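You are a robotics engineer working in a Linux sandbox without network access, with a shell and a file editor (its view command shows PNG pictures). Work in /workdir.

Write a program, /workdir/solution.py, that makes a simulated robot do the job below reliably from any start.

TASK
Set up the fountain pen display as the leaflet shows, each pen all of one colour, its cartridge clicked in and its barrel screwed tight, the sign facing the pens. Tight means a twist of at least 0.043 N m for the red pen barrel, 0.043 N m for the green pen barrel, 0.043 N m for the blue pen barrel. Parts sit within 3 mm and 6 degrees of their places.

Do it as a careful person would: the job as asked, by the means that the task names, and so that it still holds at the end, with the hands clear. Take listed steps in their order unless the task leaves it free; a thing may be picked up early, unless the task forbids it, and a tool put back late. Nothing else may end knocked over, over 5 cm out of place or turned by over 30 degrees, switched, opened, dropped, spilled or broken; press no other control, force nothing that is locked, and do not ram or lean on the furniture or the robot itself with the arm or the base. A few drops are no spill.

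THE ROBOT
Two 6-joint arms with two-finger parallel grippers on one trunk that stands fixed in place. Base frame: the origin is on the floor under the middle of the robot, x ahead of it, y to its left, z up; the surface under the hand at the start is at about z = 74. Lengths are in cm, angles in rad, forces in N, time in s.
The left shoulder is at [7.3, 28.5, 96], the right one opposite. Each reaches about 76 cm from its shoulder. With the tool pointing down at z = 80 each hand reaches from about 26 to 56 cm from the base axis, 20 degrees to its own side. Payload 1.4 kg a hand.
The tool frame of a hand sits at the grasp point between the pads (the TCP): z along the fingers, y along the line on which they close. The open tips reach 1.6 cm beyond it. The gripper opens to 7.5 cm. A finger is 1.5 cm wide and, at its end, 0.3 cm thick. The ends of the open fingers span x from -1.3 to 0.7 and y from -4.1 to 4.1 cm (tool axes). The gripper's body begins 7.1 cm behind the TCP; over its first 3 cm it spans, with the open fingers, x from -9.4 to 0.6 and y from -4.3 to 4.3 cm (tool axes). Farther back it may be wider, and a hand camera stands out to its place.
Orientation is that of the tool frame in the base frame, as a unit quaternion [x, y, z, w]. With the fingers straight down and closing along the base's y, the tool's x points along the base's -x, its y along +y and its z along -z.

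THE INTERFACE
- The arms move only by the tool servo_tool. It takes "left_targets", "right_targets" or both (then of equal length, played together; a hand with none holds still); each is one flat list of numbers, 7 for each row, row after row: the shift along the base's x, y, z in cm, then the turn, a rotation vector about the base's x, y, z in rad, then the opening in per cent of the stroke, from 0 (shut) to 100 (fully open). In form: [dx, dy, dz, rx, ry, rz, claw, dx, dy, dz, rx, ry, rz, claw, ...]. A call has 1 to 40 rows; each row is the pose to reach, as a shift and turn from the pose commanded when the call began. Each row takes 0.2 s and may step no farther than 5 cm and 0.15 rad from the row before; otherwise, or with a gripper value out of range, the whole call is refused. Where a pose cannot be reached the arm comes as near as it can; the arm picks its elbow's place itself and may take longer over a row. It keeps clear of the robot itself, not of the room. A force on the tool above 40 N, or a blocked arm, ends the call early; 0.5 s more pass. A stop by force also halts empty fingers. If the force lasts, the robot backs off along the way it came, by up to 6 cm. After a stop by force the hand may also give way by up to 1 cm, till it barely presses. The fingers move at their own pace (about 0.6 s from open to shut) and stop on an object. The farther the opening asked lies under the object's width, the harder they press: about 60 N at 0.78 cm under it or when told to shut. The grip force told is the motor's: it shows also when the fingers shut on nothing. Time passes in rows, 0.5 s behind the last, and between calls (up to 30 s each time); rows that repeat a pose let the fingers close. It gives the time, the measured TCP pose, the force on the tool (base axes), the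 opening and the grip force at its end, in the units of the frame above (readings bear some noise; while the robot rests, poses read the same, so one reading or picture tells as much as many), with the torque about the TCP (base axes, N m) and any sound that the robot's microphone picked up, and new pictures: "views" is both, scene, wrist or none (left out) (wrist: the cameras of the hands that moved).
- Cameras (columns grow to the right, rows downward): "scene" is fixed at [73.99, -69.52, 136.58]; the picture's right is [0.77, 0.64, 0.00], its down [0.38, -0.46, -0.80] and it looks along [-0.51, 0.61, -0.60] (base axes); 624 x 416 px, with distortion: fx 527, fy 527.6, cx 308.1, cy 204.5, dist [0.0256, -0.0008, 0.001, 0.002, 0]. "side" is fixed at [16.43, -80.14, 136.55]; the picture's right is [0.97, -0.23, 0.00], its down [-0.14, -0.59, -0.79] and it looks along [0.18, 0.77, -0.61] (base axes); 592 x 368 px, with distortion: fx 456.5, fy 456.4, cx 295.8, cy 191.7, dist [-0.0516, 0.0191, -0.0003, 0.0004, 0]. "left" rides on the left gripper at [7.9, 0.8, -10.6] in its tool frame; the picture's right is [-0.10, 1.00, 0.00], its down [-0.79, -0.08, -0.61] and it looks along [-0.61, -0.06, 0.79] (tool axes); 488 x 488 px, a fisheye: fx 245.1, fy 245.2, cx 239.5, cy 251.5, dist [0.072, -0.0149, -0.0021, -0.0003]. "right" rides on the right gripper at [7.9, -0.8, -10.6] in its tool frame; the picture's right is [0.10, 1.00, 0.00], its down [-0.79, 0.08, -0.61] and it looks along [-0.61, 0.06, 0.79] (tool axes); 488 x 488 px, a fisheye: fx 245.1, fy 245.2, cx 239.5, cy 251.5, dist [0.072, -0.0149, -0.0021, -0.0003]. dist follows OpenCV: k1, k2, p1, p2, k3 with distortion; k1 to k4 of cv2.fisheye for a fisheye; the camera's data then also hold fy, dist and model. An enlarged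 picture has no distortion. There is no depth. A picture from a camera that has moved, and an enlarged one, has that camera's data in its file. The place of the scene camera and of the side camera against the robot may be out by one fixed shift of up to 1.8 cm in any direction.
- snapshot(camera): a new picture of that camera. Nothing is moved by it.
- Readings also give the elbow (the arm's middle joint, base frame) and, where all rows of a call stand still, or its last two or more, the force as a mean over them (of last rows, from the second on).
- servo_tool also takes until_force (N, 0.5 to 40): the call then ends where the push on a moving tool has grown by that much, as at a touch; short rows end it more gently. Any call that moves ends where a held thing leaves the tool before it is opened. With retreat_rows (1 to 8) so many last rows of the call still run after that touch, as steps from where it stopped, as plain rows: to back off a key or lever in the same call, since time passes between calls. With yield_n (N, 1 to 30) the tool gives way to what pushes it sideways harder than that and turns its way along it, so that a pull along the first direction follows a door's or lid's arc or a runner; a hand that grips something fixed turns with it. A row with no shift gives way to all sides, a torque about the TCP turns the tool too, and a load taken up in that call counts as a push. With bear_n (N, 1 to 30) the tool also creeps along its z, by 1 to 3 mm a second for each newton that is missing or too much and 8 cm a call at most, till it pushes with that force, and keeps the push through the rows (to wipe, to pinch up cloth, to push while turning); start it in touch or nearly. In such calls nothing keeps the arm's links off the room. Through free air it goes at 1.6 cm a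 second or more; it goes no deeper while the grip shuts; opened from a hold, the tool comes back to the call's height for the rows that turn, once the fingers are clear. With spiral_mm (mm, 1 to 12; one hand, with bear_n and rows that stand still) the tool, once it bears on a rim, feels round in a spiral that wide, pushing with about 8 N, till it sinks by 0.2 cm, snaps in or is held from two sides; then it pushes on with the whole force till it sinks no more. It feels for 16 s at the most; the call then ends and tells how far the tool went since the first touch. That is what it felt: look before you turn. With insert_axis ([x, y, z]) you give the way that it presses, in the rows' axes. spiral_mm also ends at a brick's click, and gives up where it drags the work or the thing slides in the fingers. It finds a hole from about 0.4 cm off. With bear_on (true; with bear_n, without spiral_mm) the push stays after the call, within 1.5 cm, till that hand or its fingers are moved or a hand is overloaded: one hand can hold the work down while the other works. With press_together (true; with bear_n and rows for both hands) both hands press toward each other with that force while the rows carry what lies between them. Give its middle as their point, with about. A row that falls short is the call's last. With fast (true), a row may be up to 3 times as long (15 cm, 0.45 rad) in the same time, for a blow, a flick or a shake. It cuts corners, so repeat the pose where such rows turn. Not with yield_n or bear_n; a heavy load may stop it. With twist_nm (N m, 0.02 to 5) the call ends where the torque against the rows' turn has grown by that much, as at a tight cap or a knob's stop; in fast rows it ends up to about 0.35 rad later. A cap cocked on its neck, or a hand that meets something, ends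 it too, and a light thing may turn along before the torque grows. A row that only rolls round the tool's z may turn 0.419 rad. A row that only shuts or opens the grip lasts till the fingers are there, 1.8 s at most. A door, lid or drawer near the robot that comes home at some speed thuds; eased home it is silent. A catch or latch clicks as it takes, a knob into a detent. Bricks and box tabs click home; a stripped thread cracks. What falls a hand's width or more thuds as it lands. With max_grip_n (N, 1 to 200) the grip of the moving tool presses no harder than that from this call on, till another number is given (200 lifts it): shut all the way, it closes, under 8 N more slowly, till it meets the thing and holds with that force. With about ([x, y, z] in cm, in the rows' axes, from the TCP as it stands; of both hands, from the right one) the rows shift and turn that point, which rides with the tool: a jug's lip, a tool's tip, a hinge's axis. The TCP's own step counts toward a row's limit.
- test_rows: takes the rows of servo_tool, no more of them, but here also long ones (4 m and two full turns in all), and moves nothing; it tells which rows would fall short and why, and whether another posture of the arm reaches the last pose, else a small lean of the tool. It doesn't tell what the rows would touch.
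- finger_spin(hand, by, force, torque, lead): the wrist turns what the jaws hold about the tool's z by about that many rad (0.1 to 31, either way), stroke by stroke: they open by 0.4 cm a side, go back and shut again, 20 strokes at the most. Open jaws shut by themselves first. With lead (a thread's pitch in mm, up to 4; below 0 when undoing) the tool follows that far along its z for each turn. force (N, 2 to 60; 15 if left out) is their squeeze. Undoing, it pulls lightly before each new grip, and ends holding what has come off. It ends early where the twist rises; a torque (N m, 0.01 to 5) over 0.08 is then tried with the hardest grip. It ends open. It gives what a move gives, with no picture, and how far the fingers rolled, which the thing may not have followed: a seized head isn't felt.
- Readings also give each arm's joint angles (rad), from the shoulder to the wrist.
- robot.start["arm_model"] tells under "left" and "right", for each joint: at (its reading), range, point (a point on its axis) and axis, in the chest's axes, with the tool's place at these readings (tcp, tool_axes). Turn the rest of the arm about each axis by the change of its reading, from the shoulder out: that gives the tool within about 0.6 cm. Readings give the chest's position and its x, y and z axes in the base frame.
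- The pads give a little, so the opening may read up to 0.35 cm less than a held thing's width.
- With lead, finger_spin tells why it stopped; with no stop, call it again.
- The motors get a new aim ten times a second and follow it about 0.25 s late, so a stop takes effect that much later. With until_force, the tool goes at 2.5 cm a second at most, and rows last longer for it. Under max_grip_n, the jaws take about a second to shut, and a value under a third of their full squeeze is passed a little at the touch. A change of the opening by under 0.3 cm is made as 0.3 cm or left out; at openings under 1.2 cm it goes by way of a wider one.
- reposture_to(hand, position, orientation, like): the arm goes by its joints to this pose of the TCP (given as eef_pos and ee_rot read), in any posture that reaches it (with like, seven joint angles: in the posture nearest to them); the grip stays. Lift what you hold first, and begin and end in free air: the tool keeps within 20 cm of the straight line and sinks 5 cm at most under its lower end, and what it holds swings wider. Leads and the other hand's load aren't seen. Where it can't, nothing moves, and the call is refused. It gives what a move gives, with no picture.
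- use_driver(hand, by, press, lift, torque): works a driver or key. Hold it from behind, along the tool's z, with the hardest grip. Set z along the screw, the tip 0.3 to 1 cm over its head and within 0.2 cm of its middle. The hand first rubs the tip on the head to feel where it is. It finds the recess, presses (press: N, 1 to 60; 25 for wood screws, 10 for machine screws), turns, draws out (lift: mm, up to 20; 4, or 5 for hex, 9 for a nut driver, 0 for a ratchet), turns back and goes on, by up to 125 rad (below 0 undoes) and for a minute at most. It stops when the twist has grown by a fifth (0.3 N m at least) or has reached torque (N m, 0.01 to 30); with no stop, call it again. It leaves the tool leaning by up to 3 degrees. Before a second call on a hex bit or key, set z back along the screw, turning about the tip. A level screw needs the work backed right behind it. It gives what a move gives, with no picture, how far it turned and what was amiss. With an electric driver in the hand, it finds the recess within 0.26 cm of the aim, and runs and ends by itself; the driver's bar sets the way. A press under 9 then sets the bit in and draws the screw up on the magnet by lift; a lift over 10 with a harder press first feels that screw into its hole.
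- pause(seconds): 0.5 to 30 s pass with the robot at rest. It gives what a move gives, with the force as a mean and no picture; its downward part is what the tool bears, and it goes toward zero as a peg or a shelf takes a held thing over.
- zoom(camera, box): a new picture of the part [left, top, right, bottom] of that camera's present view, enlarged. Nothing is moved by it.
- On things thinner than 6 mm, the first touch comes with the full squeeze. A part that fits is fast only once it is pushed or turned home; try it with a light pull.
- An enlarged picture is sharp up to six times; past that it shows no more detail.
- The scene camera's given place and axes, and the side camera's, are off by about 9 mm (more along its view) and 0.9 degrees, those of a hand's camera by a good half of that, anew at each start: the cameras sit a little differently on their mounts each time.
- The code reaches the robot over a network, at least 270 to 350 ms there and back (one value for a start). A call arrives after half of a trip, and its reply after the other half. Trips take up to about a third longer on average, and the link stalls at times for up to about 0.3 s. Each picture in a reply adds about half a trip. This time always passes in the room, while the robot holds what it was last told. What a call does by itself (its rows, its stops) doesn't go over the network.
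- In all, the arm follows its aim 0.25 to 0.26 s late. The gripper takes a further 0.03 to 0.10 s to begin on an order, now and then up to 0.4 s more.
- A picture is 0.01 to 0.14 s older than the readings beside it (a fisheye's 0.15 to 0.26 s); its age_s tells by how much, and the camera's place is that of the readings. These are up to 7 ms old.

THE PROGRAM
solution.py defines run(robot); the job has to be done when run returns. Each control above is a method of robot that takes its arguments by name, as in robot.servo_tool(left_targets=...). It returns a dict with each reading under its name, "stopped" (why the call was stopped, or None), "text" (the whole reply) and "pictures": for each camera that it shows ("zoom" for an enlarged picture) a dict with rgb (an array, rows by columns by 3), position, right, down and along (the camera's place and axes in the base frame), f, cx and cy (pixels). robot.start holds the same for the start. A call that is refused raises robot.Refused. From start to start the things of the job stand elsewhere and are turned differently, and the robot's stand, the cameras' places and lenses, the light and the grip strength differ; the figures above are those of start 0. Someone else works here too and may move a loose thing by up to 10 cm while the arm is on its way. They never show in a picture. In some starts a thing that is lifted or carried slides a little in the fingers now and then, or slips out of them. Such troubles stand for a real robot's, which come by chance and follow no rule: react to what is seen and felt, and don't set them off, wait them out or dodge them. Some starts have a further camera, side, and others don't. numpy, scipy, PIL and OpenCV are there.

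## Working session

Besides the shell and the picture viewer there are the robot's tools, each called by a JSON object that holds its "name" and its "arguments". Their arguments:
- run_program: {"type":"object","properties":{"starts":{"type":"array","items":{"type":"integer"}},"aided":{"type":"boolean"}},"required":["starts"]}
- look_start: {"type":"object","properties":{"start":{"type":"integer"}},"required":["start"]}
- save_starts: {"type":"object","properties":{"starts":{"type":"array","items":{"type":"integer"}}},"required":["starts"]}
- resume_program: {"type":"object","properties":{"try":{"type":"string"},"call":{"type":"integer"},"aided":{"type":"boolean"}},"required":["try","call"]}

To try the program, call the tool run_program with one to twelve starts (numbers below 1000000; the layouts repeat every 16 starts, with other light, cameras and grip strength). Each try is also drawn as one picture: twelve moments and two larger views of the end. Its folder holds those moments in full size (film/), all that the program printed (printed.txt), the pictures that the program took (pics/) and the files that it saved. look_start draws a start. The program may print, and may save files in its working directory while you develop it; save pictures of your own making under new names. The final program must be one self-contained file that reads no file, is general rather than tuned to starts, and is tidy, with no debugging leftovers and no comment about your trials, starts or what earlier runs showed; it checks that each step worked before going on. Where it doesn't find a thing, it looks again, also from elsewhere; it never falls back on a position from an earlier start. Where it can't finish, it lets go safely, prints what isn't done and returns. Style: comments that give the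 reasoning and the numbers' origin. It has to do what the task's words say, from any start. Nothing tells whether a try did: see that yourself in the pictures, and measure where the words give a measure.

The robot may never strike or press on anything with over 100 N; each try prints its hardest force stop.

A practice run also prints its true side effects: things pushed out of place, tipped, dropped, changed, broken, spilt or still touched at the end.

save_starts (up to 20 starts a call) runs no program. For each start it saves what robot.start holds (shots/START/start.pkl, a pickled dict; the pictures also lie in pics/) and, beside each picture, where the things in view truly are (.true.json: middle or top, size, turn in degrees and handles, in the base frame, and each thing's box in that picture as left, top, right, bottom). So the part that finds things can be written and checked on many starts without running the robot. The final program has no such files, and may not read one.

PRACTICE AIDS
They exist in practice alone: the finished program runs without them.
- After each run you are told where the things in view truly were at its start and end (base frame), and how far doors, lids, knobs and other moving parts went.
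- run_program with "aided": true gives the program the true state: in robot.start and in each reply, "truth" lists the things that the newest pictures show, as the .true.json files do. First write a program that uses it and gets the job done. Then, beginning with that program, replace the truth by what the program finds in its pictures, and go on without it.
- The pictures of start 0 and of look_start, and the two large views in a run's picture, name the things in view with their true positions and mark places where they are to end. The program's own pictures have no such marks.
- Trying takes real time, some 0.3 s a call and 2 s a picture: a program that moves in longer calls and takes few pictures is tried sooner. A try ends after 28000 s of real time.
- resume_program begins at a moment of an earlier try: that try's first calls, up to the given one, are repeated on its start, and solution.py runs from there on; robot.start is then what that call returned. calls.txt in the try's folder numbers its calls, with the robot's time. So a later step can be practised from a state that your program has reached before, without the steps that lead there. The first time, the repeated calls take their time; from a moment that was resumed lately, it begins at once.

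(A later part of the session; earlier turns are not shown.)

```bash
cd /workdir && cat src/38_hand.py src/40_things.py
```

```text
# ----------------------------------------------------------------------------------------------
# The hand's shape, in the tool frame.
# ----------------------------------------------------------------------------------------------

STROKE = 7.5
DOWN = pose(np.diag([-1.0, 1, -1]))
FRONT, BACK, TIP = 0.62, -0.5, 1.6  # a finger's end: its x (the camera is at the front) and its z
FINGER_Z = [-5.5, -4.6, -3.3, -1.0, TIP]
FINGER_BACK = [-9.5, -9.5, -5.6, -2.9, BACK]
FINGER_THICK = [2.45, 2.25, 1.72, 0.77, 0.29]


def finger_balls():
    """Balls (x, y, z, radius) that fill the +y finger of a shut hand."""
    balls, z = [], TIP - 0.15
    while z > -5.5:
        r = np.interp(z, FINGER_Z, FINGER_THICK) / 2
        back, front = np.interp(z, FINGER_Z, FINGER_BACK) + r, FRONT - r
        balls += [(x, r, z, r) for x in np.linspace(back, front, min(6, 2 + int((front - back) / (2.2 * r))))]
        z -= 1.9 * r
    return np.array(balls)


def fill(low, high, size):
    """Balls that cover a box, about `size` apart."""
    span = np.subtract(high, low)
    count = np.ceil(span / size).astype(int)
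    cell = span / count
    return np.array([np.r_[low + cell * (np.array(k) + 0.5), 0.42 * norm(cell)] for k in np.ndindex(*count)])


FINGER = finger_balls()
# Rails, motor, camera and its stick. The radii include 0.4 cm for the doubt in the hand's lean.
BODY = np.vstack([fill((-9.5, -4.4, -9.0), (FRONT, 4.4, -5.5), 3.5), [(-4.4, 0, z, 3.2) for z in (-11, -14, -17)],
                  [(8.9, 0, -11.8, 2.3)], [(x, 0, -11.9, 1.0) for x in (-0.5, 1.5, 3.5, 5.5)]]) + (0, 0, 0, 0.4)
# Balls on the joint frames of the upper arm, the forearm and the wrist with its side motor.
LIMBS = {1: [(0, 0, z, 4.6) for z in (6, 13, 20, 26.4)],
         2: [(-0.24 * z, 0, z, 4.2) for z in (5, 10, 15, 20, 24.5)],
         3: [(-4.0, 0, 3.5, 3.8), (-4.5, 0, 7.4, 3.8)]}


def hand_balls(gap):
    finger = FINGER + (0, gap / 2, 0, 0)
    return np.vstack([finger, finger * (1, -1, 1, 1), BODY])


def hand_hulls(gap):
    """Convex pieces of the hand, as corner lists: what it hides in a picture."""
    rings = [[(x, gap / 2 + y, z) for x in (np.interp(z, FINGER_Z, FINGER_BACK), FRONT)
              for y in (0, np.interp(z, FINGER_Z, FINGER_THICK))] for z in (-5.5, -4.6, -3.3, -2.1, -1, -0.1, 0.8, TIP)]
    fingers = [np.array(a + b) * (1, side, 1) for a, b in zip(rings, rings[1:]) for side in (-1, 1)]
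    return fingers + [box_corners((-9.5, -4.4, -9), (FRONT, 4.4, -5.5)), box_corners((-7.3, -3, -20), (-1.5, 3, -9))]


def finger_edges(gap):
    """The fingers' outline as the hand's own camera sees it: they are darker than all else."""
    parts = []
    for side in (-1, 1):
        def at(x, y, z):
            return np.array([x, side * (gap / 2 + y), z])
        outer = [at(FRONT, 0.28, 1.44), at(FRONT, 0.72, -1.0), at(FRONT, 1.9, -3.98)]
        inner = [at(0.5, 0, 1.62), at(-0.45, 0, 1.62), at(-2.64, 0, -1.24)]
        parts += [line_edge(a, b, side * EY, LIGHTER, 0.2) for a, b in zip(outer, outer[1:])]
        parts += [line_edge(a, b, -side * EY, LIGHTER, 0.25) for a, b in zip(inner, inner[1:])]
        parts.append(line_edge(at(FRONT, 0.08, TIP), at(FRONT, 0.25, TIP), EZ, LIGHTER, 0.05))
    return np.vstack(parts)


def aimed(heading, tilt):
    """Tool orientations with the fingers tilted from straight down toward a heading.

    The camera lies on the side away from the heading, so a positive tilt lowers it.
    """
    return spin(2, heading) @ spin(1, -np.asarray(tilt)) @ DOWN


def grid(*values):
    return [axis.ravel() for axis in np.meshgrid(*values, indexing="ij")]


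def placed(R, points):
    T = R.copy()
    T[..., :3, 3] = points
    return T


def from_the_top(low, tilt):
    """A tool pose that pinches the z axis from above, with the fingertips down to height `low`.

    A tilted finger meets the axis near its lowest corner, so that much of its pad lies on it.
    """
    x = (FRONT + BACK) / 2 + 0.38 * np.clip(tilt / 25, -1, 1)
    dip = max((corner - x) * math.sin(tilt * DEG) for corner in (FRONT, BACK))
    return shift(z=low + dip) @ aimed(0, tilt * DEG) @ shift(-x, 0, -TIP)


def from_the_side(z, tilt, past):
    """A tool pose that pinches the z axis at height z, with the fingertips `past` beyond it."""
    behind = (past - (FRONT - BACK) / 2 * abs(math.cos(tilt * DEG))) / abs(math.sin(tilt * DEG))
    return shift(z=z) @ aimed(0, tilt * DEG) @ shift(-(FRONT + BACK) / 2, 0, behind - TIP)


def lowest_tip(T, gap, down):
    """How far the fingertips of a hand at T reach in a direction."""
    return float((apply(T, box_corners((BACK, -gap / 2 - 0.3, TIP), (FRONT, gap / 2 + 0.3, TIP))) @ down).max())


class Grip:
    """A way to hold a thing: the tool's pose T in its frame. With a final one it can be set in place.

    The fingers may shut on it askew, from the pose `entry` with `span` between them, and turn it.
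    """

    def __init__(self, T, width, cost, final, kind=None, entry=None, span=None):
        self.T, self.width, self.cost, self.final, self.kind = T, width, cost, final, kind
        self.entry, self.span = T if entry is None else entry, span or width

    def askew(self, point, axis, angle, cost):
        """The same grip, begun with the hand turned about an axis through a point of the thing."""
        entry = shift(*point) @ spin(axis, angle * DEG) @ shift(*np.negative(point)) @ self.T
        span = self.width / math.cos(angle * DEG) + 1.4 * abs(math.tan(angle * DEG))
        return Grip(self.T, self.width, self.cost + cost, self.final, self.kind, entry, span)


def all_round(grips, count, fold):
    """Grips from `count` headings round the z axis. Those that the thing's symmetry (`fold` times
    in a turn) makes alike are of one kind."""
    return [Grip(spin(2, 2 * math.pi * k / count) @ grip.T, grip.width, grip.cost, grip.final,
                 (grip, k % max(1, count // fold))) for grip in grips for k in range(count)]


def top_grips(low, width, cost=0.0):
    """A tilt of about 15 degrees keeps the hand under its wrist, where it is stiffest."""
    return [Grip(from_the_top(low, tilt), width, cost + ((tilt - 15) / 35) ** 2, True)
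            for tilt in (-15, 0, 10, 20, 30, 38, 45, 52, 59)]


def table_grips(places, radius, width):
    """Grips on a rod that lies with its x pointing down, with the fingertips on the table.

    To reach far or keep off a wall, the hand may lean along the rod and across it, and may come
    askew: the rod then swivels into line as the fingers shut.
    """
    grips = []
    for (z, cost), way, lean, across in itertools.product(
            places, (-1, 1), (0, -12, 12, -25, 25, -35, 35, -45, 45, -55, 55), (0, -12, 12, -24, 24, -33, 33)):
        T = spin(2, (across + 90 - 90 * way) * DEG) @ from_the_side(z, way * (90 + lean), 0.6 * radius)
        grip = Grip(shift(x=radius - lowest_tip(T, width, EX)) @ T, width,
                    cost + (lean / 40) ** 2 + (across / 17) ** 2, False)
        grips += [grip.askew((0, 0, z), 0, angle, (angle / 24) ** 2) for angle in (0, -15, 15, -28, 28, -40, 40)]
    return grips


# ----------------------------------------------------------------------------------------------
# The things. Their sizes are measured off enlarged pictures. Each has its z up when it stands
# as it should, the boxes that it fills, its outline, and the patches by which it is searched for.
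# ----------------------------------------------------------------------------------------------

TABLE = 74.0
COLOURS = ("red", "green", "blue")
HERE = np.eye(4)


class Thing:
    plane = 0.0      # height over the table at which its patches show
    patches = []     # (shade, weight, (x from, x to, y from, y to)) in a view from above
    grain = 0.5      # cm for a pixel of that view
    yaws = np.arange(0, 180, 7.5) * DEG  # how the patches may be turned there
    turns = (0, math.pi)                 # and the thing against them
    reach = 1.8      # cm by which its outline may then be off
    marks = []       # (point, shades): where it must show one of these
    sure = 0.7       # the share of its outline that must fit when it is searched for

    def __init__(self, name):
        self.name, self.node, self.parent, self.known = name, None, None, False

    def pose(self):
        return self.node.value if self.parent is None else self.parent.pose() @ self.node.value

    def nodes(self):
        return [self.node] + ([] if self.parent is None else self.parent.nodes())

    def placed_boxes(self):
        T = self.pose()
        return [(T @ local, low, high) for local, low, high in self.boxes]

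    def corners(self):
        return np.vstack([apply(T, box_corners(low, high)) for T, low, high in self.placed_boxes()])

    def middle(self):
        return self.corners().mean(axis=0)

    def outline(self, eye):
        return self.edges

    def resting(self, x, y, yaw):
        """Its pose on the table, when its patches lie at this place."""
        return upright(x, y, TABLE - self.boxes[0][1][2], yaw)

    def settled(self, T):
        """The pose on the table that is nearest to T."""
        return self.resting(T[0, 3], T[1, 3], yaw_of(T))

    def doubt(self, T, shift_cm, yaw):
        """The covariance of its pose while it rests on the table."""
        return variances(shift_cm, shift_cm, 0.02, 0.0015, 0.0015, yaw)

    def play(self, size):
        """The covariance of a shift by about `size` cm, such as it can make where it is."""
        if self.parent is None:
            return self.doubt(self.pose(), size, size / 8) - self.doubt(self.pose(), 0, 0)
        return variances(*[size] * 3, *[size / 6] * 3)


def spot(shade, half_x, half_y, rim):
    """Patches for a rectangle of one shade, with other shades around it."""
    ratio = half_x * half_y / ((half_x + rim) * (half_y + rim) - half_x * half_y)
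    return [(shade, 1 + 0.6 * ratio, (-half_x, half_x, -half_y, half_y)),
            (shade, -0.6 * (1 + ratio), (-half_x - rim, half_x + rim, -half_y - rim, half_y + rim))]


class Stand(Thing):
    """Its frame lies in the middle of its top; the pens stand toward -y."""

    SOCKETS = {"red": (-9.2, -2.0), "green": (-3.4, -2.0), "blue": (2.4, -2.0)}
    SLOT, RECESS = (-3.4, 3.6), (8.85, -1.2)
    boxes = [(HERE, (-12.5, -5, -4), (12.5, 5, 0))]
    plane, patches = 2.5, spot("wood", 12.5, 5, 2.5)
    edges = np.vstack(
        [polygon_edge(rectangle(0, 0, 0, 12.5, 5), ANY, 0.6, 0.6),
         polygon_edge(rectangle(*SLOT, 0, 7.05, 0.23), LIGHTER, 0.6),
         polygon_edge(rectangle(*RECESS, 0, 2.05, 2.05), ANY, 0.4, 0.6)]
        + [polygon_edge(hexagon(x, y, 0, 1.3), LIGHTER, 0.18) for x, y in SOCKETS.values()]
        + [circle_edge((x, y - 2, 0.01), 0.5, unit(to_wood), 12, 0.5) for (x, y), to_wood
           in zip(SOCKETS.values(), [(-0.3, 0.6, 0.1), (0.9, 0.1, 0.1), (0.75, 0.45, -0.5)])])


class NibHolder(Thing):
    """The block that the sign starts in, leaning back in its slot."""

    SIGN = shift(0, 3.5, -1.0) @ spin(0, -3 * DEG)
    boxes = [(HERE, (-8.5, -6, -3.8), (8.5, 6, 0))]
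    plane, patches = 3.0, spot("white", 8.5, 6, 2.5)
    marks = [((x, y, 0), ("white",)) for x in (-7, -2.6, 2.6, 7) for y in (-4.5, 0)]
    edges = np.vstack([circle_edge((x, -3, 0), 0.75, LIGHTER, 20, 1.5) for x in (-5.2, 0, 5.2)])

    def outline(self, eye):
        return np.vstack([self.edges, box_edges(eye, *self.boxes[0][1:], 0.5, 0.3)])


class BarrelHolder(Thing):
    """A plate with holes for the cartridges (toward -y) and pegs for the barrels."""

    PLACES = (-5.2, 0.0, 5.2)
    boxes = [(HERE, (-8.5, -6, -2.0), (8.5, 6, 0))]
    plane, patches = 1.8, spot("white", 8.5, 6, 2.5)
    marks = [((x, 3, z), COLOURS) for x in PLACES for z in (0.7, 1.8, 3)]

    def outline(self, eye):
        plate = box_edges(eye, *self.boxes[0][1:], 0.4, 0.3)
        if self.known:
            return plate
        # While it is searched for, its barrels tell it from the other block.
        return np.vstack([plate] + [flanks(eye - (x, 3, 0), (0.3, 0.77), (5.5, 0.77), ANY, 0.4, 0.6)
                                    + np.r_[x, 3, np.zeros(11)] for x in self.PLACES])


class Leaflet(Thing):
    """A board on an easel, only ever in the way. Its frame lies in its lower edge."""

    BOARD = spin(0, -28 * DEG)
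    boxes = [(BOARD, (-21, 0, 0), (21, 0.6, 29.7)), (HERE, (-21, 0, 0), (21, 19.3, 0.5))]
    patches = [("table", 1.0, (-20, 20, -1.6, 0)), ("table", -1.0, (-20, 20, 0, 2.4))]
    yaws, turns, sure = np.arange(-135, -44, 3) * DEG, (0,), 0.4
    edges = polygon_edge(apply(BOARD, [(-21, 0, 0.2), (21, 0, 0.2), (21, 0, 29.7), (-21, 0, 29.7)]), ANY, 1.0)

    def resting(self, x, y, yaw):
        return upright(x, y, TABLE, yaw)


class Part(Thing):
    """A thing that has to be set in a place: `seat`, in the frame of the thing `base`.

    It is free above its seat from the height `clear` on, and a close fit below `entry`.
    """

    fold = 1        # how many times in a turn about its z it looks the same
    squeeze = 25    # N
    flats = (None, 0, 0)  # the width across its flat sides, the first one's direction, their spacing
    close_fit = 0.0  # the height on it at which the close fit begins
    leans = inset = None  # for a part that goes in corner first: how it leans, how far in the corner lands
    base = seat = None

    def seats(self):
        return self.base.pose() @ self.seat @ spin(2, 2 * math.pi * np.arange(self.fold) / self.fold)

    def lies(self):
        return False

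    def grip_frame(self):
        """The pose that its grips are counted from."""
        return self.pose()

    def pick_grips(self):
        return self.grips

    def face(self, direction, width):
        """The way across it, near this direction of its frame, in which the pads come to lie."""
        angle = math.atan2(direction[1], direction[0])
        if width == self.flats[0]:
            angle -= wrap(angle - self.flats[1], self.flats[2])
        return np.array([math.cos(angle), math.sin(angle), 0])


class Rod(Part):
    """A slim part of one colour, with its frame at its lower end."""

    grain, yaws, reach = 0.25, np.arange(0, 180, 15) * DEG, 0.5
    fold = 24

    def __init__(self, colour):
        super().__init__(f"{colour} {self.kind}")
        self.colour, self.leaving = colour, LEAVING[colour]
        self.patches = spot(colour, (self.dyed[1] - self.dyed[0]) / 2, 0.85 * self.radius, 0.7)
        self.plane = 1.3 * self.radius
        self.marks = [((0, 0, z), (colour,)) for z in np.interp([0.15, 0.3, 0.45, 0.6], [0, 1], self.dyed)]

    def resting(self, x, y, yaw):
        return upright(x, y, TABLE + self.radius, yaw) @ spin(1, math.pi / 2) @ shift(z=-np.mean(self.dyed))

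    def settled(self, T):
        middle = apply(T, np.mean(self.dyed) * EZ)
        return pose(swing(T[:3, 2], unit(T[:3, 2] * (1, 1, 0))) @ T[:3, :3],
                    (middle[0], middle[1], TABLE + self.radius)) @ shift(z=-np.mean(self.dyed))

    def doubt(self, T, shift_cm, yaw):
        level = turned_spread(T.T, variances(shift_cm, shift_cm, 0.06, 0.015, 0.015, yaw))
        return level + variances(0, 0, 0, 0, 0, 0.3)

    def lies(self):
        return self.parent is None

    def grip_frame(self):
        """Lying, it is gripped from above however it has rolled."""
        T = self.pose()
        return T @ spin(2, math.atan2(-T[2, 1], -T[2, 0])) if self.lies() else T

    def pick_grips(self):
        return self.lying_grips if self.lies() else self.grips


def post(radius, low, high):
    return HERE, (-radius, -radius, low), (radius, radius, high)


class Nib(Rod):
    """From its point up: nib and feed, the coloured hexagon, a steel collar, the threaded spigot."""

    kind, radius, length, dyed = "nib unit", 0.73, 5.8, (1.86, 4.6)
    FLATS, RIM, COLLAR, SPIGOT = 1.26, 0.775, 4.9, 0.555
    boxes = [post(0.35, 0, 1.86), post(0.64, 1.86, 4.6), post(RIM, 4.6, COLLAR), post(SPIGOT, COLLAR, length)]
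    fold, squeeze = 6, 45
    clear, entry, close_fit = 3.1, 1.24, 1.86
    grips = all_round(top_grips(COLLAR + 0.12, 2 * SPIGOT), 24, fold)
    lying_grips = table_grips([(2.7, 0), (3.5, 0.6)], radius, FLATS)

    def outline(self, eye):
        low, high = self.dyed
        ridges = hexagon(0, 0, 0, self.FLATS)
        facing = (ridges + np.roll(ridges, -1, axis=0)) / 2
        shown = facing @ eye > (self.FLATS / 2) ** 2
        above = eye[2] > self.length + 0.3 * math.hypot(eye[0], eye[1])
        parts = [flanks(eye, (self.COLLAR, self.SPIGOT), (self.length, self.SPIGOT), ANY, 0.15, 0.7),
                 flanks(eye, (high, self.RIM), (self.COLLAR, self.RIM), ANY, 0.1, 0.5),
                 near_arc(eye, self.COLLAR, self.RIM, None if above else EZ, ANY, 0.4, 4.0 if above else 2.1),
                 near_arc(eye, self.length, self.SPIGOT, None if above else EZ, ANY, 0.5, 6.2 if above else 2.1),
                 near_arc(eye, high, self.RIM if eye[2] > high else 0.66, EZ, self.leaving)]
        for k, (ridge, after) in enumerate(zip(ridges, np.roll(ridges, -1, axis=0))):
            if shown[k] != shown[k - 1]:
                parts.append(line_edge(ridge + (low + 0.2) * EZ, ridge + (high - 0.3) * EZ, ridge, self.leaving, 0.13))
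            # The hexagon ends in a short chamfer. Seen from the point, its colour ends at the far side.
            if shown[k] == (eye[2] > low - 0.1 * norm(eye)):
                parts.append(line_edge(0.9 * ridge + low * EZ, 0.9 * after + low * EZ, -EZ, self.leaving, 0.15))
        if above:
            parts.append(circle_edge((0, 0, self.length), 0.37, LIGHTER, 16))
        return np.vstack(parts)

    def roll_in(self, view, T, hidden):
        """By how much it is turned about its axis against T, in the camera's frame, or None.

        The outline hardly tells, but the hexagon's faces differ in shade.
        """
        eye = inv(T)[:3, 3]
        degrees = round(math.atan2(eye[1], eye[0]) / DEG) + np.arange(-52, 53)
        z, angle = np.meshgrid(np.linspace(self.dyed[0] + 0.2, self.dyed[1] - 0.3, 16), degrees * DEG)
        points = np.stack([self.radius * np.cos(angle), self.radius * np.sin(angle), z], -1)
        uv = view.pixels(apply(T, points))
        seen = view.shows(uv) & ~hidden(points.reshape(-1, 3), eye).reshape(z.shape)
        level, score = np.log(view.sample(uv, 1.0) + 14), np.zeros(60)
        for k in range(3, len(degrees) - 3):
            both = seen[k - 3] & seen[k + 3]
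            if both.sum() >= 4:
                step = np.median((level[k + 3] - level[k - 3])[both], axis=0)
                score[degrees[k] % 60] += math.tanh(norm(step) / 0.4)
        best = int(score.argmax())
        score = np.roll(score, 30 - best)
        if score[30] < 0.06 + 1.6 * np.delete(score, np.arange(22, 39)).max():
            return None
        peak = np.maximum(score[24:37] - score[30] / 2, 0)
        return (best - 30 + np.average(np.arange(-6, 7), weights=peak)) * DEG


class Tube(Rod):
    """A round part: coloured, with a pale band."""

    def outline(self, eye):
        r, (below, above) = self.radius, self.band
        parts = [flanks(eye, low, high, self.leaving, self.length / 28) for low, high in self.sides]
        parts += [near_arc(eye, below, r, EZ, self.leaving), near_arc(eye, above, r, -EZ, self.leaving)]
        for way, (z, radius) in ((-1, self.sides[0][0]), (1, self.sides[-1][1])):
            facing = way * (eye[2] - z) > 0
            parts.append(near_arc(-eye if facing else eye, z, radius, way * EZ, self.leaving, 0.7))
        return np.vstack(parts)


class Cartridge(Tube):
    kind, radius, length, dyed, band = "cartridge", 0.35, 3.8, (0, 3.8), (3.02, 3.35)
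    sides = [((0.0, 0.23), (0.22, radius)), ((0.22, radius), (3.02, radius)), ((3.35, radius), (3.8, 0.3))]
    boxes = [post(radius, 0, length)]
    in_holder = (-3, -1)
    clear = entry = 0.9
    seat = shift(z=Nib.length - entry)
    grips = all_round(top_grips(2.1, 2 * radius), 24, 24)
    lying_grips = table_grips([(0.7, 0)], radius, 2 * radius)


class Barrel(Tube):
    kind, radius, length, dyed, band = "barrel", 0.775, 8.4, (0, 8.4), (5.8, 6.13)
    sides = [((0.0, radius), (5.8, radius)), ((6.13, radius), (7.85, 0.63)), ((7.85, 0.63), (8.4, 0.39))]
    boxes = [post(radius, 0, length)]
    in_holder = (3, 0)
    THREAD = 0.3  # it comes to rest this far over the collar, and is drawn down in three turns
    seat, entry = shift(z=Nib.COLLAR + THREAD), Nib.length - Nib.COLLAR - THREAD
    clear = entry + Cartridge.length - Cartridge.entry
    turning_grips = top_grips(4.4, 2 * radius)
    grips = all_round(turning_grips, 24, 24)
    lying_grips = table_grips([(2.4, 0), (1.2, 0.5)], radius, 2 * radius)


class Sign(Part):
    """Its frame lies in its lower edge; the print faces -y."""

    LOW, HIGH = (-7, -0.2, 0), (7, 0.2, 7.5)
    boxes = [(HERE, LOW, HIGH)]
    flats = (0.4, math.pi / 2, math.pi)
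    clear = entry = 1.0
    seat = shift(*Stand.SLOT, -entry)
    squeeze, leans, inset = 50, np.array([8, 3, 0.8]) * DEG, np.array([0.4, 0.22])
    grips = all_round([Grip(shift(x=x) @ grip.T, 0.4, grip.cost + (x / 6) ** 2, True)
                       for x in (-5.5, -3, 0, 3, 5.5) for grip in top_grips(5.3, 0.4)]
                      + [Grip(shift(x=-5.4) @ from_the_top(5, tilt), 0.4, 3, True) for tilt in (68, 78, 90, -30)], 2, 1)

    def pick_grips(self):
        """Out of easy reach it is pinched askew, and comes into line as it leaves the slot."""
        return self.grips + [grip.askew(apply(grip.T, (0, 0, 0.9)), 0, angle, 1 + (angle / 14) ** 2)
                             for grip in self.grips for angle in (-10, 10, -17, 17, -24, 24)]

    def outline(self, eye):
        return box_edges(eye, self.LOW, self.HIGH, 0.35)


class Bottle(Part):
    """Its frame lies in the middle of its base."""

    SHOULDER, CAP, TOP, ROUND = 4.0, 1.3, 5.6, 0.3
    LABEL = [(-1.38, -2, 1.57), (1.38, -2, 1.57), (1.38, -2, 3.33), (-1.38, -2, 3.33)]
    boxes = [post(2, 0, SHOULDER), post(CAP, SHOULDER, TOP)]
    plane, grain, reach = 2.5, 0.4, 0.9
    yaws, turns = (0,), np.arange(0, 90, 22.5) * DEG
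    patches = [("table", -1.0, (-2, 2, -2, 2)), ("table", 0.9, (-5.5, 5.5, -5.5, 5.5)), ("dark", 0.5, (-2, 2, -2, 2))]
    marks = [(corner, ("dark", "white", "blue")) for corner in rectangle(0, 0, SHOULDER, 1.3, 1.3)]
    fold, flats, sure = 4, (4.0, 0, math.pi / 2), 0.6
    clear = entry = 1.15
    seat = shift(*Stand.RECESS, -entry)
    leans, inset = np.array([6, 6, 0]) * DEG, np.array([0.35, 0.35])
    grips = all_round(top_grips(1.8, 4.0), 4, fold) + all_round(top_grips(SHOULDER + 0.25, 2 * CAP, 0.7), 24, fold)

    def outline(self, eye):
        labels = [polygon_edge(apply(turned, self.LABEL), -LIGHTER, 0.25)
                  for turned in spin(2, np.arange(4) * math.pi / 2) if unit(eye - 2.5 * EZ) @ turned[:3, 1] < -0.35]
        inner = 2 - self.ROUND
        body = skyline(eye, (-inner, -inner, self.ROUND), (inner, inner, self.SHOULDER - self.ROUND), self.ROUND, LIGHTER, 0.3)
        body = body[~Boxes(self.boxes[1:]).hide(body[:, :3], eye, -0.05)]
        cap = np.vstack([circle_edge((0, 0, self.TOP - 0.05), self.CAP, ANY, 20),
                         flanks(eye, (self.SHOULDER + 0.1, self.CAP), (self.TOP - 0.1, self.CAP), ANY, 0.25)])
        # Against the dark glass the dark cap hardly shows.
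        behind = cap[:, :3] + 20 * unit(cap[:, :3] - eye)
        cap[Boxes(self.boxes[:1]).hide(behind, eye, 0.0), 12] = 0.2
        return np.vstack(labels + [body, cap])
```

```bash
cd /workdir && cat src/50_arm.py src/60_world.py
```

```text
# ----------------------------------------------------------------------------------------------
# An arm: moving it exactly in spite of soft joints, and knowing where its hand truly is.
# ----------------------------------------------------------------------------------------------


class Trouble(Exception):
    """A step did not go as planned; the job looks again and tries anew."""


class Arm:
    # Measured on the joints: stiffness (N m / rad), the lag by sliding friction, and the play
    # between motor and link (rad).
    STIFFNESS = np.array([80, 80, 80, 10, 10, 10.0])
    FRICTION = np.array([4, 8, 5, 5, 6, 5]) * 1e-3
    PLAY = np.array([3, 0.5, 2.5, 2.5, 2, 0.5]) * 1e-3
    # What the readings miss beyond a fixed offset drifts with the posture, by about this much.
    DRIFT = np.array([2, 3, 3, 4, 3, 3]) * 1e-3

    def __init__(self, robot, side, belief):
        self.robot, self.name, self.belief = robot, side, belief
        self.chain = Chain(robot.start, side)
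        self.lens = View(robot.start["pictures"][side])
        self.q = (np.array(robot.start["arm_model"][side]["at"])[Chain.JOINTS] - self.chain.zero) * self.chain.sign
        self.told_mount = inv(self.chain.fk(self.q)) @ self.lens.told
        # Measured with the cameras: an arm's foot is out by up to 1.6 cm and a degree, a joint by 8 degrees.
        self.foot = belief.add(self.chain.base, variances(0.9, 0.6, 0.6, 0.01, 0.016, 0.001))
        self.offset = belief.add(np.zeros(6), variances(*[3.5 * DEG] * 6))
        self.drift = belief.add(np.zeros(6), variances(*self.DRIFT))
        self.mount = belief.add(self.told_mount, variances(0.4, 0.4, 0.4, 0.007, 0.007, 0.007))
        self.aim, self.sag, self.heading, self.slack = self.q.copy(), np.zeros(6), np.zeros(6), np.zeros(6)
        self.gap = self.opening = STROKE
        self.held, self.reply, self.target = None, robot.start, self.q

    # Where it is.

    def error(self):
        return self.offset.value + self.drift.value

    def angles(self):
        return self.q + self.slack + self.error()

    def links(self):
        """The chain as it truly stands, not as the robot takes it to."""
        links = copy.copy(self.chain)
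        links.base = self.foot.value
        return links

    def pose(self):
        return self.links().fk(self.angles())

    def camera(self):
        return self.pose() @ self.mount.value

    def nodes(self):
        return [self.foot, self.offset, self.drift]

    def camera_nodes(self):
        return self.nodes() + [self.mount]

    def solve(self, T):
        """The links' true angles for tool poses, and the room left to the motors' limits."""
        return self.links().ik(T, self.error())

    def balls(self, angles, gap, load=None):
        """The centres and radii of the balls that fill the hand with its load, then the limbs."""
        frames = self.links().frames(angles)
        groups = [(frames[6], hand_balls(gap) if load is None else np.vstack([load, hand_balls(gap)]))]
        groups += [(frames[k], np.array(LIMBS[k])) for k in (3, 2, 1)]
        return (np.concatenate([apply(T, b[:, :3]) for T, b in groups], axis=-2),
                np.concatenate([b[:, 3] for _, b in groups]))

    def hulls(self):
        centres, radii = self.balls(self.angles(), self.gap)
        cube = box_corners((-0.8,) * 3, (0.8,) * 3)
        count = 5 + sum(map(len, LIMBS.values()))
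        return ([apply(self.pose(), corners) for corners in hand_hulls(self.gap)],
                [c + r * cube for c, r in zip(centres[-count:], radii[-count:])])

    def read(self, reply):
        """The joint readings are noisy but the tool's place is not, so that place corrects them."""
        q = (np.array(reply[self.name + "_joint angles"])[Chain.JOINTS] - self.chain.zero) * self.chain.sign
        place = self.chain.fk(q)[:3, 3]
        J = self.chain.jacobian(q, place)[:3]
        self.q = q + J.T @ np.linalg.solve(J @ J.T + 25 * np.eye(3), reply[self.name + "_eef_pos"] - place)
        self.gap, self.reply = reply[self.name + "_finger_gap"], reply

    def note_picture(self, view):
        self.q = self.chain.ik(view.told @ inv(self.told_mount))[0]

    # Moving it.

    def rows(self, aims):
        start, rows = self.chain.fk(self.aim), []
        for T in self.chain.fk(aims):
            rows += [*(T[:3, 3] - start[:3, 3]), *rotvec(T[:3, :3] @ start[:3, :3].T), 100 * self.opening / STROKE]
        return {self.name + "_targets": [float(v) for v in rows]}

    def send(self, aims, **options):
        """Play the motors' aims, one a row."""
        for first in range(0, len(aims), 40):
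            chunk, before = np.array(aims[first:first + 40]), self.q
            self.read(self.robot.servo_tool(**self.rows(chunk), **options))
            self.aim = chunk[-1]
            self.age(np.abs(self.q - before).max())
            if self.reply["stopped"] or "short by" in self.reply["text"]:
                self.aim = self.q + self.sag
                raise Trouble(f"the {self.name} arm did not get there: {self.reply['stopped'] or 'no room'}")

    def age(self, moved):
        keep = math.exp(-moved / 0.8 - (0.02 if moved > 0.003 else 0.001))
        self.drift.value = self.drift.value * keep
        self.belief.loosen(self.drift, variances(*self.DRIFT) * (1 - keep ** 2), keep)
        if self.held is not None:
            self.belief.loosen(self.held.node, variances(0.005, 0.002, 0.005, 0.0005, 0.001, 0.0005))

    def follow(self, path, push=0.0, free=True):
        """Take the links along a path of true angles, one point a row.

        Each motor is aimed ahead by its friction and play. `push` is a further aim (for each row
        or for all) that makes the hand press. Only a free move tells how the arm sags.
        """
        last, aims = self.angles(), []
        push = np.broadcast_to(push, (len(path), 6))
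        for angles, extra in zip(path, push):
            step = angles - last
            self.heading = np.where(np.abs(step) > 4e-4, np.sign(step), self.heading)
            self.slack = np.where(np.abs(step) > 4e-4, -self.heading * self.PLAY, self.slack)
            aims.append(angles - self.error() - self.slack + self.heading * self.FRICTION + self.sag + extra)
            last = angles
        travelled = np.abs(np.diff(np.vstack([self.angles(), path]), axis=0)).sum(axis=0)
        self.target = last
        self.send(self.spaced(aims))
        if free:
            self.sag += np.where(travelled > 0.012, 0.7 * np.clip(last - self.angles(), -0.03, 0.03), 0)

    def spaced(self, aims):
        """Put in rows wherever a step would pass the servo's limit of 5 cm and 0.15 rad."""
        out = [self.aim]
        for aim in aims:
            step, last = np.abs(gap_between(self.chain.fk(out[-1]), self.chain.fk(aim))), out[-1]
            n = 1 + int(max(norm(step[:3]) / 4.2, norm(step[3:]) / 0.125))
            out += [last + (aim - last) * k / n for k in range(1, n + 1)]
        return out[1:]

    def sweep(self, a, b):
        """A path by the joints that starts and ends gently, so that the servo cuts no corner."""
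        length = np.linalg.norm(np.diff(self.chain.fk(np.linspace(a, b, 8))[:, :3, 3], axis=0), axis=1).sum()
        n = 2 + int(max(length / 2.8, np.abs(b - a).max() / 0.1))
        part = np.arange(1, n + 1) / n
        return a + np.outer(0.5 * part + 0.25 * (1 - np.cos(math.pi * part)), b - a)

    def line(self, goal, start=None, step=0.6):
        """A straight path of the tool, `step` cm a row."""
        start = self.pose() if start is None else start
        way = gap_between(start, goal)
        n = 1 + int(max(norm(way[:3]), 12 * norm(way[3:])) / step)
        path, room = self.solve(np.array([nudge(start, way * k / n) for k in range(1, n + 1)]))
        if room.min() < -0.05:
            raise Trouble(f"the {self.name} arm cannot reach along its way")
        return path

    def move(self, goal, step=0.6, free=True):
        self.follow(self.line(goal, step=step), free=free)

    def come_down(self, goal, back, free=True):
        """Arrive at a pose from `back` (a shift) before it, with every joint sliding as it stops.

        A joint that has stuck jumps by some millimetres at the hand when it breaks loose, but
        one that slides stops within half a millimetre of where it did before. So a joint that
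        would hardly move on the way in is first drawn back a little.
        """
        start = shift(*back) @ goal
        path = self.line(goal, start, 0.4)
        first = self.solve(start)[0]
        way = path[-1] - first
        swerve = np.where(way < -0.003, 1, -1) * np.maximum(0.014 - np.abs(way), 0)
        fade = np.clip(1 - np.arange(1, len(path) + 1) / max(1, len(path) - 1), 0, 1)
        lead = self.line(start, step=0.9)
        lead[-1] += swerve
        self.follow(np.vstack([lead, lead[-1:], path + np.outer(fade, swerve)]), free=free)

    def bend_for(self, force, point, angles=None):
        """The further aim with which the springy joints press with a force at a point."""
        J = self.links().jacobian(self.angles() if angles is None else angles, point)
        return J[:3].T @ force / 100 / self.STIFFNESS

    def press(self, forces, point):
        """Stay where the hand is and push down at a point, with one force for each row."""
        self.follow(np.tile(self.angles(), (len(forces), 1)), np.outer(forces, self.bend_for(-EZ, point)), False)

    def push_along(self, poses, forces, point):
        """Go through tool poses, one a row, pressing at a point with a force for each."""
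        path, room = self.solve(poses)
        if room.min() < -0.05:
            raise Trouble(f"the {self.name} arm cannot reach along its way")
        forces = np.broadcast_to(forces, (len(path), 3))
        self.follow(path, [self.bend_for(force, point, angles) for force, angles in zip(forces, path)], False)

    def twist(self, point):
        """The clockwise torque about the vertical through a point, from how far the motors lag."""
        J = self.links().jacobian(self.angles(), point)
        J[:3] /= 100
        lag = self.aim - self.q - self.sag - self.heading * self.FRICTION
        return -np.linalg.solve(J.T, lag * self.STIFFNESS)[5]

    def heard(self):
        return "heard:" in self.reply["text"] and any(word in self.reply["text"] for word in ("snap", "click"))

    def grip(self, opening, force=200):
        self.opening = float(np.clip(opening, 0, STROKE))
        self.send([self.aim] * (2 if opening > 0 else 4), max_grip_n=force)

    def can_reach(self, poses):
        """Whether the robot's own guard lets the tool through these poses."""
        aims = self.solve(np.array(poses))[0] - self.error() + self.sag
        return "fall short" not in self.robot.test_rows(**self.rows(aims))["text"]


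# ----------------------------------------------------------------------------------------------
# The world as the robot believes it to be, and looking at it.
# ----------------------------------------------------------------------------------------------


class FixedCamera:
    def __init__(self, robot, name, belief):
        self.name, self.lens = name, View(robot.start["pictures"][name])
        self.mount = belief.add(self.lens.told, variances(1.2, 1.2, 1.7, 0.014, 0.014, 0.014))

    def camera(self):
        return self.mount.value

    def camera_nodes(self):
        return [self.mount]


class World:
    AREA = (14, 84, -62, 62)  # the part of the table that the arms can get at: x and y, from and to

    def __init__(self, robot):
        self.robot, self.belief = robot, Belief()
        self.arms = [Arm(robot, side, self.belief) for side in ("left", "right")]
        self.fixed = [FixedCamera(robot, name, self.belief) for name in ("scene", "side")
                      if name in robot.start["pictures"]]
        self.stand, self.leaflet = Stand("stand"), Leaflet("leaflet")
        self.nib_holder, self.barrel_holder = NibHolder("nib holder"), BarrelHolder("barrel holder")
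        self.sign, self.bottle = Sign("sign"), Bottle("bottle")
        self.nibs, self.cartridges, self.barrels = ({c: kind(c) for c in COLOURS} for kind in (Nib, Cartridge, Barrel))
        self.things = [self.stand, self.nib_holder, self.barrel_holder, self.leaflet, self.sign, self.bottle,
                       *self.nibs.values(), *self.cartridges.values(), *self.barrels.values()]
        for thing in self.things:
            thing.node = self.belief.add(HERE, np.eye(6))
        self.sign.base = self.bottle.base = self.stand
        for colour, nib in self.nibs.items():
            nib.base, nib.seat = self.stand, shift(*Stand.SOCKETS[colour], -Nib.clear)
            self.cartridges[colour].base = self.barrels[colour].base = nib
        self.table_colour = {}
        for eye in self.arms + self.fixed:
            self.prepare(eye, eye.lens)
            self.table_colour[eye] = self.sample_table(eye, eye.lens)

    def other(self, arm):
        return self.arms[1 - self.arms.index(arm)]

    def known(self, but=()):
        return [thing for thing in self.things if thing.known and thing not in but]

    def put(self, thing, parent, T, spread):
        """Take a thing to be at T in its parent's frame, whatever was believed before."""
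        thing.parent, thing.known = parent, True
        self.belief.reset(thing.node, T, spread)

    def attach(self, thing, parent):
        """From now on a thing moves with this parent (None for the table)."""
        if parent is None:
            self.belief.restate(thing.node, thing.pose, thing.nodes())
        else:
            self.belief.restate(thing.node, lambda: inv(parent.pose()) @ thing.pose(), thing.nodes() + parent.nodes())
        thing.parent = parent

    def sample_table(self, eye, view):
        """The table's colour in a camera: the median of what is greenish where the table must be."""
        grid = np.array([(x, y, TABLE) for x in range(30, 64, 2) for y in range(-44, 45, 2)])
        uv = view.pixels(apply(inv(eye.camera()), grid))
        rgb = view.sample(uv[view.shows(uv)])
        greenish = rgb[(rgb[:, 1] > 1.12 * rgb[:, 0]) & (rgb[:, 1] > rgb[:, 2])]
        return np.median(greenish if len(greenish) > 20 else rgb, axis=0)

    def prepare(self, eye, view, holder=None):
        """Mark what the robot hides in a picture. The hand that holds what is looked at may well
        be behind it, and is left to cover()."""
        into = inv(eye.camera())
        view.hidden[:] = 0
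        for arm in self.arms:
            hand, limbs = arm.hulls()
            doubt = math.sqrt(np.trace(self.belief.predict(
                lambda: inv(eye.camera()) @ arm.pose(), eye.camera_nodes() + arm.nodes())[1][:3, :3]))
            if arm is eye or arm is not holder:
                view.hide([apply(into, corners) for corners in hand], 0.05 + min(doubt, 1.0))
            if arm is not eye:
                view.hide([apply(into, corners) for corners in limbs], min(doubt, 1.0))

    def picture(self, eye, points=None, margin=1.0):
        """A new picture, enlarged to show these points if any are given."""
        if points is None:
            view = View(self.robot.snapshot(camera=eye.name)["pictures"][eye.name])
        else:
            P, size = apply(inv(eye.camera()), points), eye.lens.size
            uv = np.clip(eye.lens.pixels(P), 0, size)
            span = np.ptp(uv, axis=0) + 2 * margin * eye.lens.f / np.linalg.norm(P, axis=1).mean()
            half = size * np.clip((span / size).max(), 1 / 6, 0.7) / 2
            middle = np.clip((uv.min(axis=0) + uv.max(axis=0)) / 2, half, size - half)
            box = [int(v) for v in np.r_[middle - half, middle + half]]
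            view = View(self.robot.zoom(camera=eye.name, box=box)["pictures"]["zoom"])
        if eye in self.arms:
            eye.note_picture(view)
        return view

    def cover(self, thing, T):
        """A test of which points of a thing at T the other things hide."""
        boxes = [(inv(T) @ B, low, high) for other in self.known([thing]) for B, low, high in other.placed_boxes()
                 if other is not thing.parent or isinstance(thing, Part)]
        if thing.known and thing.parent in self.arms:
            boxes += [(inv(thing.node.value), hull.min(axis=0), hull.max(axis=0)) for hull in hand_hulls(thing.parent.gap)]
        return lambda points, eye: Boxes(boxes).hide(points, eye, 0.04) if boxes else np.zeros(len(points), bool)

    def fit(self, eye, view, thing, guess=None, extra=0.0, reach_cm=None):
        """Fit a thing where it is expected, with `extra` doubt in case it has moved."""
        T, spread = self.belief.predict(lambda: inv(eye.camera()) @ thing.pose(), eye.camera_nodes() + thing.nodes())
        return fit_outline(view, thing.outline, T, spread + Belief.FLOOR + extra, guess, reach_cm,
                           self.cover(thing, thing.pose()))

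    def learn(self, eye, thing, fit):
        self.belief.update(lambda: inv(eye.camera()) @ thing.pose(), eye.camera_nodes() + thing.nodes(), fit)

    def observe(self, eye, view, thing, least=0.6, widen=True):
        """Learn from a picture where a thing is. True if it is seen, False if it should show and
        does not, None if too little of it could show."""
        self.prepare(eye, view, thing.parent)
        fit = self.fit(eye, view, thing)
        if fit.seen < 14:
            return None
        if fit.agree < 0.8 and widen:
            play, wider = thing.play(0.5), fit
            T = inv(eye.camera()) @ thing.pose()
            for aside in [(0, 0)] + [(0.6 * math.cos(k), 0.6 * math.sin(k)) for k in range(6)]:
                other = self.fit(eye, view, thing, shift(*aside) @ T, play)
                wider = other if other.seen >= 14 and other.agree > wider.agree else wider
                if wider.agree > 0.85:
                    break
            if wider.agree > max(fit.agree + 0.12, least + 0.08):
                self.belief.loosen(thing.node, play)
                fit = wider
        if isinstance(thing, Nib) and fit.agree > 0.5:
            roll = thing.roll_in(view, fit.T, self.cover(thing, thing.pose()))
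            if roll is not None:
                self.belief.loosen(thing.node, variances(0, 0, 0, 0, 0, roll / 2))
                self.learn(eye, thing, Fit(fit.T, np.eye(6)[5:] / 0.02, np.array([roll / 0.02])))
                fit = self.fit(eye, view, thing, fit.T @ spin(2, roll))
        if fit.agree < least:
            return False
        self.learn(eye, thing, fit)
        return True

    def touch(self, part, height):
        """Learn that a part rests this high over its seat."""
        def read():
            return inv(part.seats()[0]) @ part.pose()
        T = read()
        self.belief.update(read, part.nodes() + part.base.nodes(),
                           Fit(T, np.eye(6)[2:3] / 0.06, np.array([(height - T[2, 3]) / 0.06])))

    def doubt_between(self, a, b, point=(0, 0, 0)):
        """The covariance of a's pose against b, at a point of a."""
        return self.belief.predict(lambda: inv(b.pose()) @ a.pose() @ shift(*point), a.nodes() + b.nodes())[1]

    def see_fingers(self, arm, view):
        """The fingers in the hand's own picture tell how its camera is mounted."""
        def read():
            return inv(arm.mount.value)
        T, spread = self.belief.predict(read, [arm.mount])
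        view.hidden[:] = 0
        edges = finger_edges(arm.gap)
        fit = fit_outline(view, lambda eye: edges, T, spread + Belief.FLOOR)
        if fit.agree > 0.6:
            self.belief.update(read, [arm.mount], fit)
        return fit

    def from_above(self, eye, view, height, grain):
        """A grid over the table at some height, and the shade that the picture shows at each point."""
        x0, x1, y0, y1 = self.AREA
        x, y = np.meshgrid(np.arange(x0, x1, grain), np.arange(y0, y1, grain))
        uv = view.pixels(apply(inv(eye.camera()), np.stack([x, y, np.full(x.shape, TABLE + height)], -1)))
        return x, y, view.shades(uv, self.table_colour[eye])

    def candidates(self, eye, view, thing, count):
        """The likeliest places and turns of a thing on the table, from its patches."""
        self.prepare(eye, view)
        view.hide([apply(inv(eye.camera()) @ T, box_corners(low, high)) for other in self.known([thing])
                   for T, low, high in other.placed_boxes()], 0.1)
        x, y, shades = self.from_above(eye, view, thing.plane, thing.grain)
        self.prepare(eye, view)
        # The table top is convex: what lies outside the hull of its colour is floor and room.
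        green = cv2.erode((shades == SHADES.index("table")).astype(np.uint8), np.ones((5, 5)))
        _, labels, stats, _ = cv2.connectedComponentsWithStats(green)
        if len(stats) < 2:
            return []
        large = 1 + np.flatnonzero(stats[1:, 4] > 0.08 * stats[1:, 4].max())
        top = cv2.fillConvexPoly(np.zeros_like(green), cv2.convexHull(cv2.findNonZero(
            np.isin(labels, large).astype(np.uint8))), 1)
        unseen = (shades == SHADES.index("unseen")) | (cv2.dilate(top, np.ones((5, 5))) == 0)
        layers = {shade: np.where(unseen, 0.7 if shade == "table" else 0.2, shades == SHADES.index(shade))
                  .astype(np.float32) for shade, _, _ in thing.patches}
        size = math.ceil(1.2 * np.abs([area for _, _, area in thing.patches]).max() / thing.grain) + 3
        u, v = np.meshgrid(*[np.arange(-size, size + 1) * thing.grain] * 2)
        best, best_yaw = np.full(x.shape, -9, np.float32), np.zeros(x.shape)
        for yaw in thing.yaws:
            a, b = u * math.cos(yaw) + v * math.sin(yaw), v * math.cos(yaw) - u * math.sin(yaw)
            kernels = dict.fromkeys(layers, 0.0)
            for shade, weight, (a0, a1, b0, b1) in thing.patches:
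                inside = (a >= a0) & (a <= a1) & (b >= b0) & (b <= b1)
                kernels[shade] = kernels[shade] + weight * inside / inside.sum()
            score = sum(cv2.filter2D(layers[shade], -1, kernel.astype(np.float32)) for shade, kernel in kernels.items())
            best_yaw[score > best] = yaw
            best = np.maximum(best, score)
        found = []
        while len(found) < count and best.max() > 0.33:
            k = np.unravel_index(best.argmax(), best.shape)
            found.append((x[k], y[k], best_yaw[k], float(best[k])))
            best[np.hypot(x - x[k], y - y[k]) < 0.45 * size * thing.grain] = -9
        return found

    def marked(self, eye, view, thing, T):
        """The share of a thing's visible marks that have their shade, when it is at T in the camera's frame."""
        if not thing.marks:
            return 1.0
        shades = view.shades(view.pixels(apply(T, [point for point, _ in thing.marks])), self.table_colour[eye])
        hits = [SHADES[k] in allowed for k, (_, allowed) in zip(shades, thing.marks) if SHADES[k] != "unseen"]
        return float(np.mean(hits)) if hits else 0.0

    def search(self, eye, view, thing, least):
        """Look for a thing anywhere on the table. Its best fit, or None."""
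        camera = self.belief.predict(eye.camera, eye.camera_nodes())[1]
        into, places, best = inv(eye.camera()), self.candidates(eye, view, thing, 3), Fit(HERE)
        # The patches place a thing only roughly, so the fit starts from several sides of that.
        for k in range(7):
            aside = (0, 0) if k == 0 else thing.reach * np.array([math.cos(2.1 * k + k // 4), math.sin(2.1 * k + k // 4)])
            for (x, y, yaw, score), turned in itertools.product(places, thing.turns):
                if k and score < 0.6 * places[0][3]:
                    continue
                T = thing.resting(x + aside[0], y + aside[1], yaw + turned)
                carry = np.kron(np.eye(2), (into @ T)[:3, :3].T)
                carry[:3, 3:] = carry[:3, :3] @ np.cross((into @ T)[:3, 3], np.eye(3))
                spread = thing.doubt(T, 2.0, 0.2) + carry @ camera @ carry.T + Belief.FLOOR
                fit = fit_outline(view, thing.outline, into @ T, spread, None, thing.reach, self.cover(thing, T))
                if fit.agree > least and fit.score > best.score and self.marked(eye, view, thing, fit.T) >= 0.5:
                    best = fit
            if best.agree > 0.9:
                break
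        return best if best.count > 20 else None

    def locate(self, eye, view, thing, least=0.6, anew=True):
        """Search for a thing and take it to be where it is found; without `anew`, only if that
        fits what is believed."""
        fit = self.search(eye, view, thing, least)
        if fit is None:
            return False
        read, nodes = lambda: inv(eye.camera()) @ thing.pose(), eye.camera_nodes() + thing.nodes()
        if not thing.known or thing.parent is not None or self.belief.surprise(read, nodes, fit) > 6:
            if not anew:
                return False
            T = thing.settled(eye.camera() @ fit.T)
            self.put(thing, None, T, thing.doubt(T, 10, 0.5))
        self.learn(eye, thing, fit)
        return True
```

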